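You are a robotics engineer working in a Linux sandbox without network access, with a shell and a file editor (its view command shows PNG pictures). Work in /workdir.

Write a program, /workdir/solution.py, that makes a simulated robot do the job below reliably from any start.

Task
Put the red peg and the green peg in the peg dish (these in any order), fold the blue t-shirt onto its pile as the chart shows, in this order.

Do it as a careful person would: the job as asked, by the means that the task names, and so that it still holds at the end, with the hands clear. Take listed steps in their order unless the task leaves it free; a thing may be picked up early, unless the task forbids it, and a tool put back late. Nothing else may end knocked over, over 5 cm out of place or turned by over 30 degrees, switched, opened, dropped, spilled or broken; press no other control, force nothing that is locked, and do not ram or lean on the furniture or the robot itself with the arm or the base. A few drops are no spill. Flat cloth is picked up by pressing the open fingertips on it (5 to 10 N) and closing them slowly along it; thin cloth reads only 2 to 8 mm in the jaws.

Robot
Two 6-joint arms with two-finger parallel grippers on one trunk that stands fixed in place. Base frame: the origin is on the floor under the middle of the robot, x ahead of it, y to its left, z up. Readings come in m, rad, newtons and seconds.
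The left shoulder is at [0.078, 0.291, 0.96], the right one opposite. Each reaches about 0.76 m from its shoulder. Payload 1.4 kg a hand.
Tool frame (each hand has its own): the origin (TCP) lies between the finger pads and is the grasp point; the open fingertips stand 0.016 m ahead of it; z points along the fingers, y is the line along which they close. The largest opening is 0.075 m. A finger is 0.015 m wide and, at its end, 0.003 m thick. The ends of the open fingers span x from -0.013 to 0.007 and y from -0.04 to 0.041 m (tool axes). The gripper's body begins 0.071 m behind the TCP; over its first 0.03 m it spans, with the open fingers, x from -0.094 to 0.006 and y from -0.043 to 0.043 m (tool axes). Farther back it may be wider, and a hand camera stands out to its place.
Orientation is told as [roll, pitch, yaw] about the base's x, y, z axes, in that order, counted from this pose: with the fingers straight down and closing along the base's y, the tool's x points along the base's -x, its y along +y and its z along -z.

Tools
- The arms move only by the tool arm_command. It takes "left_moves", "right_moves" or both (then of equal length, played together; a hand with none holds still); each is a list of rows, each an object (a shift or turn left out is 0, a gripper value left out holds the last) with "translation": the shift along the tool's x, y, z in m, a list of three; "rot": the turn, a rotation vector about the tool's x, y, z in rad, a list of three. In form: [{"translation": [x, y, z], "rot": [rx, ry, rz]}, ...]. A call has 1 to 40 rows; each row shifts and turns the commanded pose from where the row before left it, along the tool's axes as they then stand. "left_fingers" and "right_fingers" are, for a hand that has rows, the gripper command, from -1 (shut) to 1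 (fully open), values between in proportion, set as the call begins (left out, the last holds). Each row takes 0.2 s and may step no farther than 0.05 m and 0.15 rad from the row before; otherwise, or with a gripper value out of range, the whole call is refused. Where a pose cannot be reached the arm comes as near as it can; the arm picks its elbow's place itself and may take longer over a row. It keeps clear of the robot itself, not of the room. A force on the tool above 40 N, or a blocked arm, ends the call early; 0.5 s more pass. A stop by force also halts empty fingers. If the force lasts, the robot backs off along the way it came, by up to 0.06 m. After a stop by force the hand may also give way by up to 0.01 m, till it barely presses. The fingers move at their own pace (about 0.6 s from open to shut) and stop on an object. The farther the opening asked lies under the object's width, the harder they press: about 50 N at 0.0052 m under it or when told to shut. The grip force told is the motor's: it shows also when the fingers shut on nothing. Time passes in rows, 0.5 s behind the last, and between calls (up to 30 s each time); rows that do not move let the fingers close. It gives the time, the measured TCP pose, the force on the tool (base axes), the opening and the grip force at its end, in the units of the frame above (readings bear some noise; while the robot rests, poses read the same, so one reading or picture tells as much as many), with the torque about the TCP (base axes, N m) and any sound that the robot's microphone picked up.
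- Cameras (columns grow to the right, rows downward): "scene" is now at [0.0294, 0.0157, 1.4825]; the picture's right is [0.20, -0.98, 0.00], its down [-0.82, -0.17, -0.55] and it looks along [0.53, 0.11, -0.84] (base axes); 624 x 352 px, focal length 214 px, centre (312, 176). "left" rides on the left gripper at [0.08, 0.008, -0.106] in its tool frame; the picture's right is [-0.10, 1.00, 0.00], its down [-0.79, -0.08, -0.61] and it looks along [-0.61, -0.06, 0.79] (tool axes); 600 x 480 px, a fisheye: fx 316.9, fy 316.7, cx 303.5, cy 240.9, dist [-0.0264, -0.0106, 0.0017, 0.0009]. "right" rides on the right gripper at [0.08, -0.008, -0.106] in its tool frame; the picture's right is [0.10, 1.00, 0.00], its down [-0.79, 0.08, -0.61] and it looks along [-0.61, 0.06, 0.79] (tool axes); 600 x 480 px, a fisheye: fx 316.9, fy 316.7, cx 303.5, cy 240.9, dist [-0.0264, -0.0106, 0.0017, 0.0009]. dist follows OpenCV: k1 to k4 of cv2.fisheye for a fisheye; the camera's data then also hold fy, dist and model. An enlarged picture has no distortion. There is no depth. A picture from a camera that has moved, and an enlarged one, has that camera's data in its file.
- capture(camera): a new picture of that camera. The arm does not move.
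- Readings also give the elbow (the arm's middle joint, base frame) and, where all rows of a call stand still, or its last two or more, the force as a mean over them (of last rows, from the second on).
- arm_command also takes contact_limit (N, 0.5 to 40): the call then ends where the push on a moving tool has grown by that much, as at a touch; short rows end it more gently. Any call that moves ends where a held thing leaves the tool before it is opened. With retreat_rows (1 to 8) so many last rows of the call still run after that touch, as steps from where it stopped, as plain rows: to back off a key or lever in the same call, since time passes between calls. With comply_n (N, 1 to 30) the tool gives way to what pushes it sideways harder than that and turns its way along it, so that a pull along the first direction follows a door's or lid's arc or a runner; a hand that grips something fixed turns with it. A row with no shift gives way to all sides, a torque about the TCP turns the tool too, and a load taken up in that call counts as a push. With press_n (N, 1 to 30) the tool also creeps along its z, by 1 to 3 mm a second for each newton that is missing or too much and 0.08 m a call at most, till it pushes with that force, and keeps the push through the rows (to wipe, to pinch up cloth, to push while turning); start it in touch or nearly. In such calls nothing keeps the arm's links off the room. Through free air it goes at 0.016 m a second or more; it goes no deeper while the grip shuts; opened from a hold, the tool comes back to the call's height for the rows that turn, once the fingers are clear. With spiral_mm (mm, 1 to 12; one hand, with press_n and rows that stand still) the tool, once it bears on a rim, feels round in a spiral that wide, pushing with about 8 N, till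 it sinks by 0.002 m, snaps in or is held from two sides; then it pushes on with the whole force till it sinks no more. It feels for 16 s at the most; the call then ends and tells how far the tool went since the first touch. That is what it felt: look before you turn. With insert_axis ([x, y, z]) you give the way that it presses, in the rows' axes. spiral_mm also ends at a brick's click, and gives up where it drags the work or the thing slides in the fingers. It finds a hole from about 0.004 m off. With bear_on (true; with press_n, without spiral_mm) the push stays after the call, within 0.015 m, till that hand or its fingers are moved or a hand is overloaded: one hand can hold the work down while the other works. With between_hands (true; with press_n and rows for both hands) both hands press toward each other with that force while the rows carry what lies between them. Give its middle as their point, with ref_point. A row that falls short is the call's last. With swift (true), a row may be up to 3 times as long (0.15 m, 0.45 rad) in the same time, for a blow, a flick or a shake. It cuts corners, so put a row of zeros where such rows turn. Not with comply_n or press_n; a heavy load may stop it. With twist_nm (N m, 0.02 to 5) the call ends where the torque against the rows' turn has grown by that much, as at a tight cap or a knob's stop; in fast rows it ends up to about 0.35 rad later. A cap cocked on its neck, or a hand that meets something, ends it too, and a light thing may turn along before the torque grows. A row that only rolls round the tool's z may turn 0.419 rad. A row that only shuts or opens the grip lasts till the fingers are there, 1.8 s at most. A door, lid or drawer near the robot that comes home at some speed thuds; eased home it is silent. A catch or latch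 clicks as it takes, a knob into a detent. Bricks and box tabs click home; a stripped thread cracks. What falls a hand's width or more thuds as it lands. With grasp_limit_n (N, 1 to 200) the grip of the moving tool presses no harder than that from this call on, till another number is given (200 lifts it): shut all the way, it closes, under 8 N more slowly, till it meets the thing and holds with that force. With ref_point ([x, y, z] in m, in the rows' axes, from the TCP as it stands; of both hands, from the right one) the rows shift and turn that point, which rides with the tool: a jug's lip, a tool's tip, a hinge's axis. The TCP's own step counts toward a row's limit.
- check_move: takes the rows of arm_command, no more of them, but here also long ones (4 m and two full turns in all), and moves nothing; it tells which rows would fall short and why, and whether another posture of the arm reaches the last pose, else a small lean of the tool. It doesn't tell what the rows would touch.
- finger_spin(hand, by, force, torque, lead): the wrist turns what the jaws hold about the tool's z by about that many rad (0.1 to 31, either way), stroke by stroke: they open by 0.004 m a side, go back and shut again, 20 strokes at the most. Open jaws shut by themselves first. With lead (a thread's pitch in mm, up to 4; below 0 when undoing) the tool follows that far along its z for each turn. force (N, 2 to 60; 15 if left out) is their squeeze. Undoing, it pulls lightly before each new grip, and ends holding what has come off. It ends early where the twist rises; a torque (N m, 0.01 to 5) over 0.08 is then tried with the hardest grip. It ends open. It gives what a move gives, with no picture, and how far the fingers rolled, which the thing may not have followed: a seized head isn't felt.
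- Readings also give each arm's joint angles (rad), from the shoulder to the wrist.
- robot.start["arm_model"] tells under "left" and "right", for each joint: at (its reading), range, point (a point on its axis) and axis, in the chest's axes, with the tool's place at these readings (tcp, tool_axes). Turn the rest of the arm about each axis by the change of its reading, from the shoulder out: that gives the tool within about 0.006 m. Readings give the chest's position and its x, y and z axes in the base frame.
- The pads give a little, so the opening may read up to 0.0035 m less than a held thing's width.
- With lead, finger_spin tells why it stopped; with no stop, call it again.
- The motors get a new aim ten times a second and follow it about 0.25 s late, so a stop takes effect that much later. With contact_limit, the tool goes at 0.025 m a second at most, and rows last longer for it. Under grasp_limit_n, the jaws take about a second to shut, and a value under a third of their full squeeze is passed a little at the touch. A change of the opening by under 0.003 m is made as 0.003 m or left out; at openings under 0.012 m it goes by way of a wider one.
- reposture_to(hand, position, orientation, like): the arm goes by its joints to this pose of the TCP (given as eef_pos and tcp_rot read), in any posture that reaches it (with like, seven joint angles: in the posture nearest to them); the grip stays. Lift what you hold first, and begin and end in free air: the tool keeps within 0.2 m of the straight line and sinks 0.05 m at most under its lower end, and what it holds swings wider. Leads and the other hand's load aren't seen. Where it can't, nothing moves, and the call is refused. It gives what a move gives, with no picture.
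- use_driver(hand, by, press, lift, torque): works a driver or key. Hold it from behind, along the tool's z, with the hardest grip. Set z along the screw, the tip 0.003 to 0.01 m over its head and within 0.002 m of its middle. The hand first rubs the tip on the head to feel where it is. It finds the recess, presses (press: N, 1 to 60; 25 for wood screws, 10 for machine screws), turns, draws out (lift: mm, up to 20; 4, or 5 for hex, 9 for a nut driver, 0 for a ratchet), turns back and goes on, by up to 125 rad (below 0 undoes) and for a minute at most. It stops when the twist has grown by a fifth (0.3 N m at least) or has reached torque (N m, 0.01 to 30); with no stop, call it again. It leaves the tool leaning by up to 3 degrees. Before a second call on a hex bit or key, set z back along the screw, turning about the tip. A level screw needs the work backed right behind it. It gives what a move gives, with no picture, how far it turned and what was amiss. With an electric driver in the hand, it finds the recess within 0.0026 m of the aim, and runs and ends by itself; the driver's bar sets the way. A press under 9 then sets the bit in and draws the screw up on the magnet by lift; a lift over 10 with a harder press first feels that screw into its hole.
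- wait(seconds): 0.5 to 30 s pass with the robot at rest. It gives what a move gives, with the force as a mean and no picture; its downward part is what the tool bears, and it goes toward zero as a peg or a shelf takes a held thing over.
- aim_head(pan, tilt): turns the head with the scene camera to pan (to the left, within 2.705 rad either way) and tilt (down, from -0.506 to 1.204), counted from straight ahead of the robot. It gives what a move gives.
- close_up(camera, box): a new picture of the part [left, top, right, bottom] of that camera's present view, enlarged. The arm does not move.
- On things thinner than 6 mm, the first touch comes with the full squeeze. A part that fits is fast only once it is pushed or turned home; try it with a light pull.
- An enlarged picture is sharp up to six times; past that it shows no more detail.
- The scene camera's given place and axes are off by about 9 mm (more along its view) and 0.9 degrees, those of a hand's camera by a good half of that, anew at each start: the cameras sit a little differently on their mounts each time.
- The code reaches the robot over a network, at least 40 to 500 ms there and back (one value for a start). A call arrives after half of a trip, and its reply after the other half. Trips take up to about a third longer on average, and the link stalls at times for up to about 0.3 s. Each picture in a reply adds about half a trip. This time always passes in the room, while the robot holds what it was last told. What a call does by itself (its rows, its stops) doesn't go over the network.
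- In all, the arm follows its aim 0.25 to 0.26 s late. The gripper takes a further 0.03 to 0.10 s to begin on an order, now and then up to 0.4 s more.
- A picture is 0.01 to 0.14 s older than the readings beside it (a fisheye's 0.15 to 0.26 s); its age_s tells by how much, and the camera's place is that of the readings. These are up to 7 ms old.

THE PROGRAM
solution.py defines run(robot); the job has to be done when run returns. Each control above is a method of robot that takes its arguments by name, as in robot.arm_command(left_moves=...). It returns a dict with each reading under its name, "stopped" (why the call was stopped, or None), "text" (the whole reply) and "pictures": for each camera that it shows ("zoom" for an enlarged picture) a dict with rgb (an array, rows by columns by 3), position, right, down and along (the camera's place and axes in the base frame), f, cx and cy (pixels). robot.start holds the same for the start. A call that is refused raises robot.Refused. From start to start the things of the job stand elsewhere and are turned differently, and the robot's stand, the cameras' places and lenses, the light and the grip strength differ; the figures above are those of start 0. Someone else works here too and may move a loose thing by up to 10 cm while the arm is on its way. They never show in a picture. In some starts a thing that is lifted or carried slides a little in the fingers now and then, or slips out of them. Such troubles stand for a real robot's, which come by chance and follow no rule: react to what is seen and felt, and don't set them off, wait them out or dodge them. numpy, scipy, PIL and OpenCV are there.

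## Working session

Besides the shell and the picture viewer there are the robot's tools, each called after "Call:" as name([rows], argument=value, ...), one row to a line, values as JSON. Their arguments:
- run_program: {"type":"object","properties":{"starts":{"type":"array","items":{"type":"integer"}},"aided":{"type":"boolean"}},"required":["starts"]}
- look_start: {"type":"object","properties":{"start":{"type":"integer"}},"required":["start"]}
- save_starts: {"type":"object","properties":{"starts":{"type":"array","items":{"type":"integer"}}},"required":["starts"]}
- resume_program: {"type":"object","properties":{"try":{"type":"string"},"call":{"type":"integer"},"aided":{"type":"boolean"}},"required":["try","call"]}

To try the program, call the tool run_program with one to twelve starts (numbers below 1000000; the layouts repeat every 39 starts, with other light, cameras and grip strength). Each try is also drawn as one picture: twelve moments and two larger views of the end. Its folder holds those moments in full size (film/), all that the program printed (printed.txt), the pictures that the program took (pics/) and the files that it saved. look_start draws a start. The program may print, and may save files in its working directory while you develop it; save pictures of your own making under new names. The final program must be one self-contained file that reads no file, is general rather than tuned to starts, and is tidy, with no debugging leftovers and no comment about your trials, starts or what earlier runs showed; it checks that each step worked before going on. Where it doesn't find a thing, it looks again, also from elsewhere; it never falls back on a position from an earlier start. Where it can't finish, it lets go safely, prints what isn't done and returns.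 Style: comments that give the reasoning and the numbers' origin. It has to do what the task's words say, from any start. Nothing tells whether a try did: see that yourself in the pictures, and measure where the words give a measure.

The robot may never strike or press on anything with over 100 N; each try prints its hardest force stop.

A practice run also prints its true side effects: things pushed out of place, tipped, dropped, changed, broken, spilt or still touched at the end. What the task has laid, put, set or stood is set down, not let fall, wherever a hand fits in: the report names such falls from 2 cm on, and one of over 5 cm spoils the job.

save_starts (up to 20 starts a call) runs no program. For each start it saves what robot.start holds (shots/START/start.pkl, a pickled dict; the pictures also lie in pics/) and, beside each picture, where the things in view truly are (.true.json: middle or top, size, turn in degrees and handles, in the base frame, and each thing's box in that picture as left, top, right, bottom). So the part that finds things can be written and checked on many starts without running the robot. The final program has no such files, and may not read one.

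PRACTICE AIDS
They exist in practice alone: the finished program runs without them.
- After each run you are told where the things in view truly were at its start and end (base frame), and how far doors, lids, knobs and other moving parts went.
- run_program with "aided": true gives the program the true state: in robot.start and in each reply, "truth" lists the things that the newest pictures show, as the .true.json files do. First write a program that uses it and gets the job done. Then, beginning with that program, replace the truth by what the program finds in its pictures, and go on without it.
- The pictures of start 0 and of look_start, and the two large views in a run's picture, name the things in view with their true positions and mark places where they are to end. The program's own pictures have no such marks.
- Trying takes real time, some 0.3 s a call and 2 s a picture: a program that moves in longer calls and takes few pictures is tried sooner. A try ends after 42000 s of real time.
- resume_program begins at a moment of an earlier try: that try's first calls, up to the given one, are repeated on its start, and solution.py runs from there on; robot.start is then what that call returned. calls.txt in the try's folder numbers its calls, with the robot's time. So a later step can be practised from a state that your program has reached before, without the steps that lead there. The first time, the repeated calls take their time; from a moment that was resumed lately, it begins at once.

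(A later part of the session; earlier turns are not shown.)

```bash
cd /workdir && cat p/b_kin.py p/c_plan.py p/e_arms.py
```

```text
# ---------------------------------------------------------------- kinematics
# The lengths and ranges are those of robot.start["arm_model"], in closed form: a waist,
# three parallel pitch joints, a sideways lean and a roll whose axis misses the fingers.
# All places of a hand in this program are those of its tip, the middle between the fingertips.
SIDE = np.array([1.0, -1.0])
WAIST = np.array([[0.06, 0.3, 0.96], [0.06, -0.3, 0.96]])
SHOULDER, UPPER_ARM, FOREARM, WRIST, ELBOW_ZERO = 0.02, 0.264, 0.2523, 0.0739, 0.2401
TIP = 0.016                                                    # fingertips ahead of the TCP
WRIST_TO_TIP = np.array([0.044, 0.0, 0.1664 + TIP])
# The ranges less 0.06 rad for corrections; the elbow also stays 0.3 rad short of straight.
JOINT_MIN = np.array([-2.52, -1.47, ELBOW_ZERO + 0.3, -1.47, 0.1, -2.0])
JOINT_MAX = np.array([2.95, 2.0, 2.99, 1.47, 3.04, 2.0])
STIFFNESS = np.array([80.0, 80.0, 80.0, 10.0, 10.0, 10.0])    # N m/rad, torque over lag
DOWN = np.diag([-1.0, 1.0, -1.0])                              # tool axes at roll = pitch = yaw = 0
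FULL_OPENING = 0.075
# Balls that cover an arm: a place, the radius toward the room (below zero if it does not count
# there), and that toward the other arm, which also covers what check_move keeps apart.
# First fingers, body, wrist and hand camera, as x, y, z in tool axes.
TOOL_BALLS = np.array(
    [[0, 0, 0, 0.014, 0.022], [-0.008, 0, -0.025, 0.025, 0.031], [-0.025, 0, -0.05, 0.035, 0.032]]
    + [[x, side * y, z, *radii] for side in SIDE for x, y, z, *radii in (
        [-0.078, 0.028, -0.085, 0.022, 0.022], [-0.044, 0.028, -0.085, 0.022, 0.022],
        [-0.01, 0.028, -0.085, 0.022, 0.022], [-0.114, 0.075, -0.073, -0.03, -0.008])]
    + [[-0.044, 0, -0.125, 0.034, 0.034], [-0.044, 0, -0.166, 0.038, 0.038],
       [0.08, 0, -0.106, 0.018, 0.022], [0.035, 0, -0.12, 0.018, 0.018]]) - [0, 0, TIP, 0, 0]
# Then the wrist's motor and the forearm, along and across their links.
WRIST_BALLS = np.array([[-0.023, -0.083, -0.03, 0.028], [0.027, -0.076, -0.03, 0.028]])
FOREARM_BALLS = np.array([[0, 0, 0.04, 0.052], [0.063, 0, 0.04, 0.042], [0.126, 0, 0.04, 0.036],
                          [0.189, 0, 0.04, 0.036], [0.252, 0, 0.04, 0.049], [0.041, -0.063, -0.03, 0.069]])
RADII, ARM_RADII = np.vstack([balls[:, -2:] for balls in (TOOL_BALLS, WRIST_BALLS, FOREARM_BALLS)]).T


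def forward(hand, q):
    """Tip, tool axes and ball centres for joint angles; hand may be an array of hands."""
    side = SIDE[hand][..., None]
    waist, shoulder, elbow, pitch, lean, roll = np.moveaxis(q, -1, 0)[..., None]
    out = at_height(heading(-(side * waist)[..., 0]), 0.0)

    def link(angle):
        return np.sin(angle) * out + np.cos(angle) * UP

    pitch, lean, roll = shoulder + elbow + pitch, side * (lean - np.pi / 2), -side * roll
    first = WAIST[hand] + SHOULDER * out + UPPER_ARM * link(shoulder)
    forearm = [link(shoulder + elbow - ELBOW_ZERO + turn) for turn in (0, np.pi / 2)]
    ahead, aside, back = link(pitch), at_height(across(out), 0.0), link(pitch + np.pi / 2)
    z = np.cos(lean) * ahead + np.sin(lean) * aside
    y = np.cos(lean) * aside - np.sin(lean) * ahead
    axes = np.stack([np.cos(roll) * back + np.sin(roll) * y,
                     np.cos(roll) * y - np.sin(roll) * back, z], -1)
    wrist = first + FOREARM * forearm[0] + WRIST * ahead
    tip = wrist + axes @ WRIST_TO_TIP
    balls = np.concatenate([tip[..., None, :] + TOOL_BALLS[:, :3] @ np.swapaxes(axes, -1, -2),
                            wrist[..., None, :] + WRIST_BALLS[:, :2] @ np.stack([z, back], -2),
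                            first[..., None, :] + FOREARM_BALLS[:, :2] @ np.stack(forearm, -2)], -2)
    return tip, axes, balls


def inverse(hand, tip, axes):
    """Joint angles for tool poses; a pose beyond reach gives a straight elbow."""
    side, wrist = SIDE[hand], tip - axes @ WRIST_TO_TIP - WAIST[hand]
    azimuth, x, z = bearing(wrist), axes[..., 0], axes[..., 2]
    out = at_height(heading(azimuth), 0.0)
    pitch = wrap(np.arctan2(np.sum(z * out, -1), z[..., 2]) - 2.0) + 2.0
    lean = np.arcsin(np.clip(np.sum(z * np.cross(UP, out), -1), -1, 1))
    back = np.cos(pitch)[..., None] * out - np.sin(pitch)[..., None] * UP
    roll = np.arctan2(np.sum(x * np.cross(z, back), -1), np.sum(x * back, -1))
    far = length(wrist[..., :2]) - SHOULDER - WRIST * np.sin(pitch)
    high = wrist[..., 2] - WRIST * np.cos(pitch)
    bend = np.arccos(np.clip((far ** 2 + high ** 2 - UPPER_ARM ** 2 - FOREARM ** 2)
                             / (2 * UPPER_ARM * FOREARM), -1, 1))
    shoulder = np.arctan2(far, high) - np.arctan2(FOREARM * np.sin(bend),
                                                  UPPER_ARM + FOREARM * np.cos(bend))
    elbow = bend + ELBOW_ZERO
    return np.stack([-side * azimuth, shoulder, elbow, pitch - shoulder - elbow,
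                     np.pi / 2 + side * lean, -side * roll], -1)


def tool_axes(yaw, tilt):
    """Fingers down, closing across the direction yaw, their tips tilted toward it."""
    yaw, tilt = np.broadcast_arrays(yaw, tilt)
    toward = at_height(heading(yaw), 0.0)
    y = np.cross(UP, toward)
    z = np.sin(tilt)[..., None] * toward - np.cos(tilt)[..., None] * UP
    return np.stack([np.cross(y, z), y, z], -1)


def turned(axes, angle):
    return Rotation.from_rotvec(angle * UP).as_matrix() @ axes


def leaned(axes, lean):
    """Tool axes turned so that the wrist moves toward a level vector, by its length in rad."""
    return Rotation.from_rotvec(at_height(across(lean), 0.0)).as_matrix() @ axes


def pressing(hand, q, force):
    """The joint command that makes the soft arm at q push straight down with that force."""
    probes = forward(hand, q + 1e-4 * np.vstack([np.zeros(6), np.eye(6)]))[0][:, 2]
    return q - force * (probes[1:] - probes[0]) / 1e-4 / STIFFNESS


# ---------------------------------------------------------------- maps and motion planning
CELL = 0.002                                     # side of a map cell, m
MAP_ORIGIN, MAP_SHAPE = np.array([-0.1, -0.9]), (550, 900)     # rows along x, columns along y
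MAP_POINTS = MAP_ORIGIN + CELL * np.stack(np.indices(MAP_SHAPE), -1)
# The trunk's shoulder plate, with the 0.017 m that the robot itself keeps from it.
PLATE = np.array([[-0.3, -0.427, 0.853], [0.174, 0.427, 0.912]])
MARGIN = 0.012                                   # covers the arms' lag and reading errors
ROOMY = 0.045                                    # the clearance that is kept where it costs little
BOTH = np.array([LEFT, RIGHT])


def sample(field, xy):
    cells = np.moveaxis((np.asarray(xy)[..., :2] - MAP_ORIGIN) / CELL, -1, 0)
    flat = ndimage.map_coordinates(field, cells.reshape(2, -1), float, order=1, mode='nearest')
    return flat.reshape(cells.shape[1:])


def distance_to(mask):
    """Distance of each map cell from a region, below zero inside it."""
    outside, inside = (cv2.distanceTransform(m.astype(np.uint8), cv2.DIST_L2, 5)
                       for m in (mask == 0, mask != 0))
    return np.clip((outside - inside) * CELL, -1, 1)


def box_distance(excess):
    return length(np.maximum(excess, 0)) + np.minimum(excess.max(-1), 0)


class Room:
    """What the arms keep clear of: table, trunk, and named blocks that stand on the table."""

    def __init__(self):
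        self.blocks = {}
        self.touched = None               # the block that is being worked on, and is not avoided
        self.wider = np.zeros(2)          # further distance to keep from the room, and between the arms

    def put(self, name, mask, top):
        self.blocks[name] = (distance_to(mask), top)

    @contextlib.contextmanager
    def touching(self, name):
        self.touched = name
        try:
            yield
        finally:
            self.touched = None

    def clearance(self, balls):
        """Free space round each ball; the two finger balls may touch the table."""
        free = box_distance(np.abs(balls - PLATE.mean(0)) - np.ptp(PLATE, axis=0) / 2)
        free[..., 2:] = np.minimum(free[..., 2:], balls[..., 2:, 2] - TABLE)
        for name, (field, top) in self.blocks.items():
            if name != self.touched:
                free = np.minimum(free, box_distance(np.stack([sample(field, balls), balls[..., 2] - top], -1)))
        return free - RADII


def arm_gaps(a, b):
    """Free space between each ball of one arm and each of the other."""
    square = (np.sum(a * a, -1)[..., :, None] + np.sum(b * b, -1)[..., None, :]
              - 2 * a @ np.swapaxes(b, -1, -2))
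    return np.sqrt(np.maximum(square, 0)) - ARM_RADII[:, None] - ARM_RADII


def refine(room, path, fixed, points, axes, pull, twist):
    """Bend a joint path (steps, hands, joints) toward wanted tips and axes (Gauss-Newton).

    pull and twist weigh the points and axes; what is marked fixed stays. The weights put
    joint ranges and clearance first, then the points, the axes and smoothness. Returns the
    path and its worst fault in metres: a point missed, or a ball far inside the margin.
    """
    steps = len(path)
    loose = np.repeat(~fixed.ravel(), 6)
    change = np.diff(np.eye(steps), axis=0)
    smooth = np.kron(0.03 ** 2 * change.T @ change, np.diag([1, 1, 1, 0.4, 0.4, 0.3] * 2))
    probes = 1e-4 * np.vstack([np.zeros(12), np.eye(12)]).reshape(13, 1, 2, 6)

    def errors(q, wider=room.wider):
        tip, now, balls = forward(BOTH, q)
        gaps = arm_gaps(balls[..., 0, :, :], balls[..., 1, :, :]) - wider[1] - MARGIN / 2     # both arms stray
        free = np.minimum(room.clearance(balls) - wider[0], np.stack([gaps.min(-1), gaps.min(-2)], -2))
        turn = (now - axes) * twist[..., None, None]
        return np.concatenate([pull[..., None] * (tip - points),
                               -2 * beyond(MARGIN - free) - 0.15 * beyond(ROOMY - free),
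                               turn[..., 1], turn[..., 2],
                               2 * (q - np.clip(q, JOINT_MIN, JOINT_MAX))], -1)

    def cost(q):
        return np.sum(errors(q) ** 2) + q.ravel() @ smooth @ q.ravel()

    worst, damping = cost(path), 1e-3
    for _ in range(30):
        error = errors(path + probes).reshape(13, steps, -1)
        slope = np.moveaxis(error[1:] - error[0], 0, 1) / 1e-4
        normal = smooth.copy()
        for k, block in enumerate(slope @ np.swapaxes(slope, 1, 2)):
            normal[12 * k:12 * k + 12, 12 * k:12 * k + 12] += block
        descent = -(slope @ error[0][..., None]).ravel() - smooth @ path.ravel()
        normal, before = normal[np.ix_(loose, loose)], worst
        for _ in range(7):
            trial = path.copy()
            trial.reshape(-1)[loose] += np.linalg.solve(normal + damping * np.eye(len(normal)),
                                                        descent[loose])
            if (value := cost(trial)) < worst:
                path, worst, damping = trial, value, damping / 4
                break
            damping = damping * 6 + 1e-5
        if before - worst < 0.003 * before:
            break
    path = np.where(fixed[..., None], path, np.clip(path, JOINT_MIN - 0.02, JOINT_MAX + 0.02))
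    error = errors(path, (0, 0))
    fault = np.maximum(length(error[..., :3]) * (pull >= 1), -error[..., 3:3 + len(RADII)].min(-1) / 2)
    return path, np.max(fault * ~fixed)


def plan_transit(room, start, goals, height=TABLE + 0.115):
    """A path to joint goals {hand: q} that climbs steeply and crosses above the heap."""
    end = np.array([goals.get(hand, start[hand]) for hand in BOTH])
    share = 0.5 - 0.5 * np.cos(np.linspace(0, np.pi, 14))
    path = start + share[:, None, None] * (end - start)
    points, axes, _ = forward(BOTH, path)
    ramps = [points[k, :, 2] + 3 * length((points - points[k])[..., :2]) for k in (0, -1)]
    points[..., 2] = np.maximum(points[..., 2], np.minimum(height, np.minimum(*ramps)))
    fixed = np.tile([hand not in goals for hand in BOTH], (len(path), 1))
    fixed[[0, -1]] = True
    weights = np.ones(fixed.shape)
    return refine(room, path, fixed, points, axes, 0.2 * weights, 0.01 * weights)


def plan_carry(room, start, tracks, turns=None, twist=0.012):
    """A path on which tips follow {hand: points} and keep their axes, or take on {hand: axes}."""
    steps = 1 + len(next(iter(tracks.values())))
    path = np.tile(start, (steps, 1, 1))
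    points, axes, _ = forward(BOTH, path)
    fixed = np.ones((steps, 2), bool)
    for hand, track in tracks.items():
        points[1:, hand], fixed[1:, hand] = track, False
    for hand, end in (turns or {}).items():
        if end.ndim == 2:
            turn = Rotation.from_matrix(end @ axes[0, hand].T).as_rotvec()
            end = Rotation.from_rotvec(np.linspace(0 * turn, turn, steps)[1:]).as_matrix() @ axes[0, hand]
        axes[1:, hand] = end
    weights = np.ones(fixed.shape)
    # The search ends in the nearest hollow, so it begins at the wanted poses, or else at the start.
    wanted = np.clip(np.unwrap(inverse(BOTH, points, axes), axis=0), JOINT_MIN, JOINT_MAX)
    best = refine(room, np.where(fixed[..., None], path, wanted), fixed, points, axes, weights, twist * weights)
    if best[1] > MARGIN / 2:
        best = min(best, refine(room, path, fixed, points, axes, weights, twist * weights), key=lambda plan: plan[1])
    return best


def grips(room, hand, point, closing, slack, max_tilt, later=None):
    """Poses with both fingertips level at a point, best first: their costs and joints.

    closing is the wanted direction of the jaws' travel, and slack how far it may be off;
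    max_tilt is passed only where nothing else reaches.
    later is a place that the hand should also reach with that grip, and its turn on the way.
    """
    off, flip, tilt = (a.ravel() for a in np.meshgrid(
        np.linspace(-1, 1, 15), (-0.5 * np.pi, 0.5 * np.pi), np.linspace(-1, 1, 19) * (max_tilt + 0.225)))
    axes = tool_axes(closing + off * slack + flip, tilt)
    tip = point + 0.007 * np.abs(np.sin(tilt))[:, None] * UP
    q = inverse(hand, np.stack([tip, tip + 0.04 * UP]), axes)
    spare = np.minimum(q - JOINT_MIN, JOINT_MAX - q).min((0, 2))
    free = room.clearance(forward(hand, q[0])[2]).min(-1)
    cost = (0.5 * off ** 2 + 4 * tilt ** 2 + 25 * beyond(np.abs(tilt) - max_tilt) + 0.05 * q[0, :, 5] ** 2
            + 2 * beyond(0.15 - spare) + 30 * beyond(2 * MARGIN - free) + 100 * beyond(MARGIN - free))
    if later is not None:
        then = inverse(hand, later[0], turned(axes, later[1]))
        cost += 15 * length(forward(hand, then)[0] - later[0]) + 3 * beyond(np.abs(then[:, 5]) - JOINT_MAX[5])
    order = [k for k in np.argsort(cost) if spare[k] > 0 and free[k] > MARGIN / 2]
    return cost[order], q[0, order]


def shifted(hand, q, by):
    """The joints for the pose of q moved by a vector."""
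    tip, axes, _ = forward(hand, q)
    return inverse(hand, tip + by, axes)


def best_pair(options, rises, wider):
    """Of each hand's grips the cheapest two that keep the arms apart.

    That also holds when they are lifted by their rises, and when either hand trails the other upward.
    """
    if not all(len(cost) for cost, _ in options):
        return None
    costs, poses = zip(*([a[::len(a) // 130 + 1] for a in option] for option in options))
    shares = ([0, 1, 0.4, 0], [0, 1, 0, 0.4])
    balls = [forward(hand, np.stack([shifted(hand, q, share * rises[hand] * UP) for share in shares[hand]], 1))[2]
             .astype(np.float32) for hand, q in enumerate(poses)]
    gap = np.array([arm_gaps(left, balls[RIGHT]).min((1, 2, 3)) for left in balls[LEFT]]) - wider
    cost = costs[LEFT][:, None] + costs[RIGHT] + 15 * beyond(ROOMY - gap) + 100 * beyond(2 * MARGIN - gap)
    i, j = np.unravel_index(np.argmin(np.where(gap > 0, cost, np.inf)), cost.shape)
    note('pair gap', gap[i, j] + wider, 'cost', cost[i, j])  #dev
    return (poses[LEFT][i], poses[RIGHT][j]) if gap[i, j] > 0 else None


# ---------------------------------------------------------------- the robot
# Each joint trails its command by LAG_BIAS +- LAG_FRICTION (rad), by the way it last turned.
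LAG_BIAS = np.array([0.0, 0.003, -0.005, 0.004, -0.001, 0.0])
LAG_FRICTION = np.array([0.004, 0.012, 0.011, 0.008, 0.006, 0.006])
PARK = np.array([inverse(hand, np.array([0.162, 0.473 * SIDE[hand], 1.024]),
                         tool_axes(1.05 * SIDE[hand], 0.2)) for hand in BOTH])


class Body:
    """Arms and cameras: plays joint paths as rows, and takes pictures."""

    def __init__(self, robot):
        self.robot, self.reading, self.room = robot, robot.start, Room()
        self.aim = self.joints()              # what the arms were last told
        self.refusal = ''                     # the reply to the last rows, if the robot cut them short
        self.mounts = ([], [])                # measured errors of the hand cameras' places
        self.offsets = ([np.zeros(2)], [np.zeros(2)])   # where a hand found things, less where the head did
        self.pinched = [DOWN, DOWN]           # tool axes in which the held cloth lies untwisted
        for hand in BOTH:
            self._correct_mount(hand, View(robot.start['pictures'][HANDS[hand]]))

    def pose(self, hand):
        axes = Rotation.from_euler('xyz', self.reading[HANDS[hand] + '_tcp_rot']).as_matrix() @ DOWN
        return self.reading[HANDS[hand] + '_eef_pos'] + TIP * axes[:, 2], axes

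    def joints(self):
        return np.array([inverse(hand, *self.pose(hand)) for hand in BOTH])

    def tip(self, hand):
        return self.pose(hand)[0]

    def offset(self, hand):
        """Where this hand finds things, less where the head sees them."""
        return np.median(self.offsets[hand][-5:], 0)

    def opening(self, hand):
        return self.reading[HANDS[hand] + '_gripper_width']

    def force(self, hand):
        return np.array(self.reading[HANDS[hand] + '_contact_force'])

    def _send(self, path, hands, opening, **options):
        call = {}
        for hand in hands:
            tip, axes, _ = forward(hand, np.vstack([self.aim[hand], path[:, hand]]))
            back = np.swapaxes(axes[:-1], 1, 2)
            shifts = (back @ np.diff(tip - TIP * axes[..., 2], axis=0)[..., None])[..., 0]
            turns = Rotation.from_matrix(back @ axes[1:]).as_rotvec()
            call[HANDS[hand] + '_moves'] = [{'translation': shift, 'rot': turn} for shift, turn
                                            in zip(shifts.tolist(), turns.tolist())]
            if opening is not None:
                call[HANDS[hand] + '_fingers'] = float(2 * opening / FULL_OPENING - 1)
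        self.reading = self.robot.arm_command(**call, **options)
        # After a stop the robot counts on from where the arms are.
        self.refusal = self.reading['text'] if 'hand out of reach' in self.reading['text'] else ''
        done = not (self.reading['stopped'] or self.refusal)
        self.aim[hands] = (path[-1] if done else self.joints())[hands]
        for hand in hands if self.refusal else []:
            self._settle(hand)
        return done

    def _settle(self, hand):
        """Make the present pose the commanded one, which is unknown after rows that fell short."""
        self.aim[hand], name = self.joints()[hand], HANDS[hand]
        with contextlib.suppress(self.robot.Refused):
            self.reading = self.robot.reposture_to(hand=name, position=self.reading[name + '_eef_pos'],
                                                   orientation=self.reading[name + '_tcp_rot'])

    def play(self, path, hands, speed=0.24, opening=None, **options):
        """Follow a joint path from where the arms are, at one speed or one for each of its legs.

        False if a stop ended it.
        """
        hands, path = list(hands), np.array(path)
        path[1:] += LAG_BIAS + LAG_FRICTION * np.tanh(np.diff(path, axis=0) / 0.008)
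        path[0] = self.aim
        knots = np.arange(len(path))
        fine = np.linspace(0, knots[-1], 8 * knots[-1] + 1)

        def along(where):
            return np.apply_along_axis(lambda q: np.interp(where, knots, q), 0, path)

        tip, axes, _ = forward(np.array(hands), along(fine)[:, hands])
        # A row lasts 0.2 s, and may shift 0.05 m and turn 0.15 rad, or three times that if swift.
        swift = np.max(speed) > 0.245
        shift = length(np.diff(tip - TIP * axes[..., 2], axis=0))
        shift /= 0.2 * np.repeat(speed * np.ones(knots[-1]), 8)[:, None]
        turn = length(np.diff(axes, axis=0).reshape(len(fine) - 1, -1, 9)) / np.sqrt(2)
        rows = np.r_[0, np.cumsum(np.maximum(shift, turn / (0.3 if swift else 0.14)).max(1) + 1e-6)]
        path = along(np.interp(np.linspace(0, rows[-1], int(rows[-1]) + 2)[1:], rows, fine))
        if swift:
            options['swift'] = True
        return all(self._send(path[k:k + 40], hands, opening, **options)
                   for k in range(0, len(path), 40))

    def fingers(self, hands, opening, **options):
        """Open or shut the jaws. Rows that creep by a hair take less time than one that stands still."""
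        self._send(self.aim + 0.0004 * np.array([1, -1, 0])[:, None, None], list(hands), opening, **options)

    def grasp(self, hand, force):
        """Shut the jaws with a limited force. They are slow at that, so wait till they rest."""
        for _ in range(4):
            before = self.opening(hand)
            self._send(self.aim[None], [hand], 0.0, grasp_limit_n=force)
            if abs(self.opening(hand) - before) < 0.002:
                break

    def lead(self, tracks, twist=0.1, turns=None, **options):
        """Lead the tips through {hand: points}; twist tells how firmly they keep their axes."""
        path, fault = plan_carry(self.room, self.joints(), tracks, turns, twist)
        note('lead fault', fault)  #dev
        while not self.play(path, tracks, **options) and self.refusal and self._keep_wider():
            passed = np.argmin(sum(length(track - self.tip(hand)) for hand, track in tracks.items()))
            rest = {hand: track[min(passed + 1, len(track) - 1):] for hand, track in tracks.items()}
            path, options = plan_carry(self.room, self.joints(), rest)[0], {'speed': 0.15}
        self.room.wider[:] = 0

    def _keep_wider(self):
        """After a stop, keep farther from the other arm if that was in the way, else from the room."""
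        self.room.wider[int('other arm' in self.refusal)] += 1.5 * MARGIN
        return self.room.wider.sum() < 4 * MARGIN

    def press(self, targets, force, opening=None):
        """Bring the tips down to {hand: point} and push on what is there with about that force.

        The soft arm is commanded past the point; where the surface proves to be lower than
        reckoned, the force falls short and the push is renewed from where the hand has got to.
        """
        tracks = {hand: point + np.outer([0.025, 0.012, 0], UP) for hand, point in targets.items()}
        path, fault = plan_carry(self.room, self.joints(), tracks, twist=0.1)
        note('press fault', fault)  #dev
        hands, speed = list(targets), [0.2, 0.1, 0.04, 0.05]        # a faster touch is a knock
        for _ in range(3):
            pushed = [pressing(hand, path[-1, hand], force) for hand in BOTH]
            self.play([*path, pushed], hands, speed, opening)
            hands = [hand for hand in hands if not 0.75 * force < self.force(hand)[2] < force + 6]
            if not hands:
                break
            path, speed = self.joints()[None], 0.05

    def transit(self, goals, speed=0.45, **options):
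        """Go to joint goals {hand: q} through free air; after a stop, by a wider way."""
        while True:
            path, fault = plan_transit(self.room, self.joints(), goals)
            note('transit fault', fault)  #dev
            done = fault < 2 * MARGIN and self.play(path, goals, speed, **options)
            if done or not self._keep_wider():
                break
        self.room.wider[:] = 0
        if not done:
            raise Blocked('there is no free way for the arms')

    def parked(self, hand):
        return np.abs(self.aim[hand] - PARK[hand]).max() < 0.1

    def park(self, hands=BOTH):
        """Take the hands out of the scene camera's view."""
        if away := {hand: PARK[hand] for hand in hands if not self.parked(hand)}:
            self.transit(away)

    def scene(self, region=None):
        """A picture from the head, enlarged to some points on the table if they are given."""
        if region is None:
            self.wide = View(self.robot.capture(camera='scene')['pictures']['scene'])
            return self.wide
        pixels, size = self.wide.pixels(at_height(region, TABLE)), self.wide.rgb.shape[1::-1]
        box = np.clip([pixels.min(0), pixels.max(0)], 0, size).astype(int)
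        return View(self.robot.close_up(camera='scene', box=box.ravel().tolist())['pictures']['zoom'])

    def hand_view(self, hand):
        """A picture from a hand, in which places compare well with that hand's readings."""
        picture = self.robot.capture(camera=HANDS[hand])['pictures'][HANDS[hand]]
        return self._correct_mount(hand, View(picture))

    def _correct_mount(self, hand, view):
        """Shift the camera so that it sees the two fingertips where they are."""
        tip, axes = self.pose(hand)
        dark = (view.light < np.log(75)) & ~view.blue
        labels = cv2.connectedComponents(cv2.medianBlur(dark.astype(np.uint8), 5))[1]
        column, row = view.pixels(tip - 0.096 * axes[:, 2]).astype(int)
        gripper = dark & (labels == np.bincount(labels[row - 30:row, column - 40:column + 40].ravel(),
                                                dark[row - 30:row, column - 40:column + 40].ravel()).argmax())
        view.hidden = cv2.dilate((gripper | (view.light < np.log(16))).astype(np.uint8), np.ones((9, 9))) > 0
        half = self.opening(hand) / 2 + 0.0015
        tips = tip + np.array([[0.005, -half, 0], [0.005, half, 0]]) @ axes.T
        expected, seen = view.pixels(tips), []
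        for column, row in expected.astype(int):
            rows, columns = np.nonzero(gripper[row - 45:row + 40, column - 35:column + 35])
            if len(rows) and 0 < rows.min() and np.count_nonzero(rows < rows.min() + 8) < 90:
                seen.append([column - 35 + columns[rows < rows.min() + 3].mean(), row - 45 + rows.min()])
        if half > 0.018 and len(seen) == 2 and length(np.diff(seen - expected, axis=0)[0]) < 16:
            rays = view.rays(seen)
            off_ray = np.eye(3) - rays[:, :, None] * rays[:, None, :]
            self.mounts[hand].append(axes.T @ np.linalg.solve(
                off_ray.sum(0) + 0.02 * np.eye(3), np.einsum('kij,kj', off_ray, tips - view.position)))
            note('mount', hand, self.mounts[hand][-1] * 1000)  #dev
        if self.mounts[hand]:
            view.position += axes @ np.median(self.mounts[hand], 0)
        return view
```

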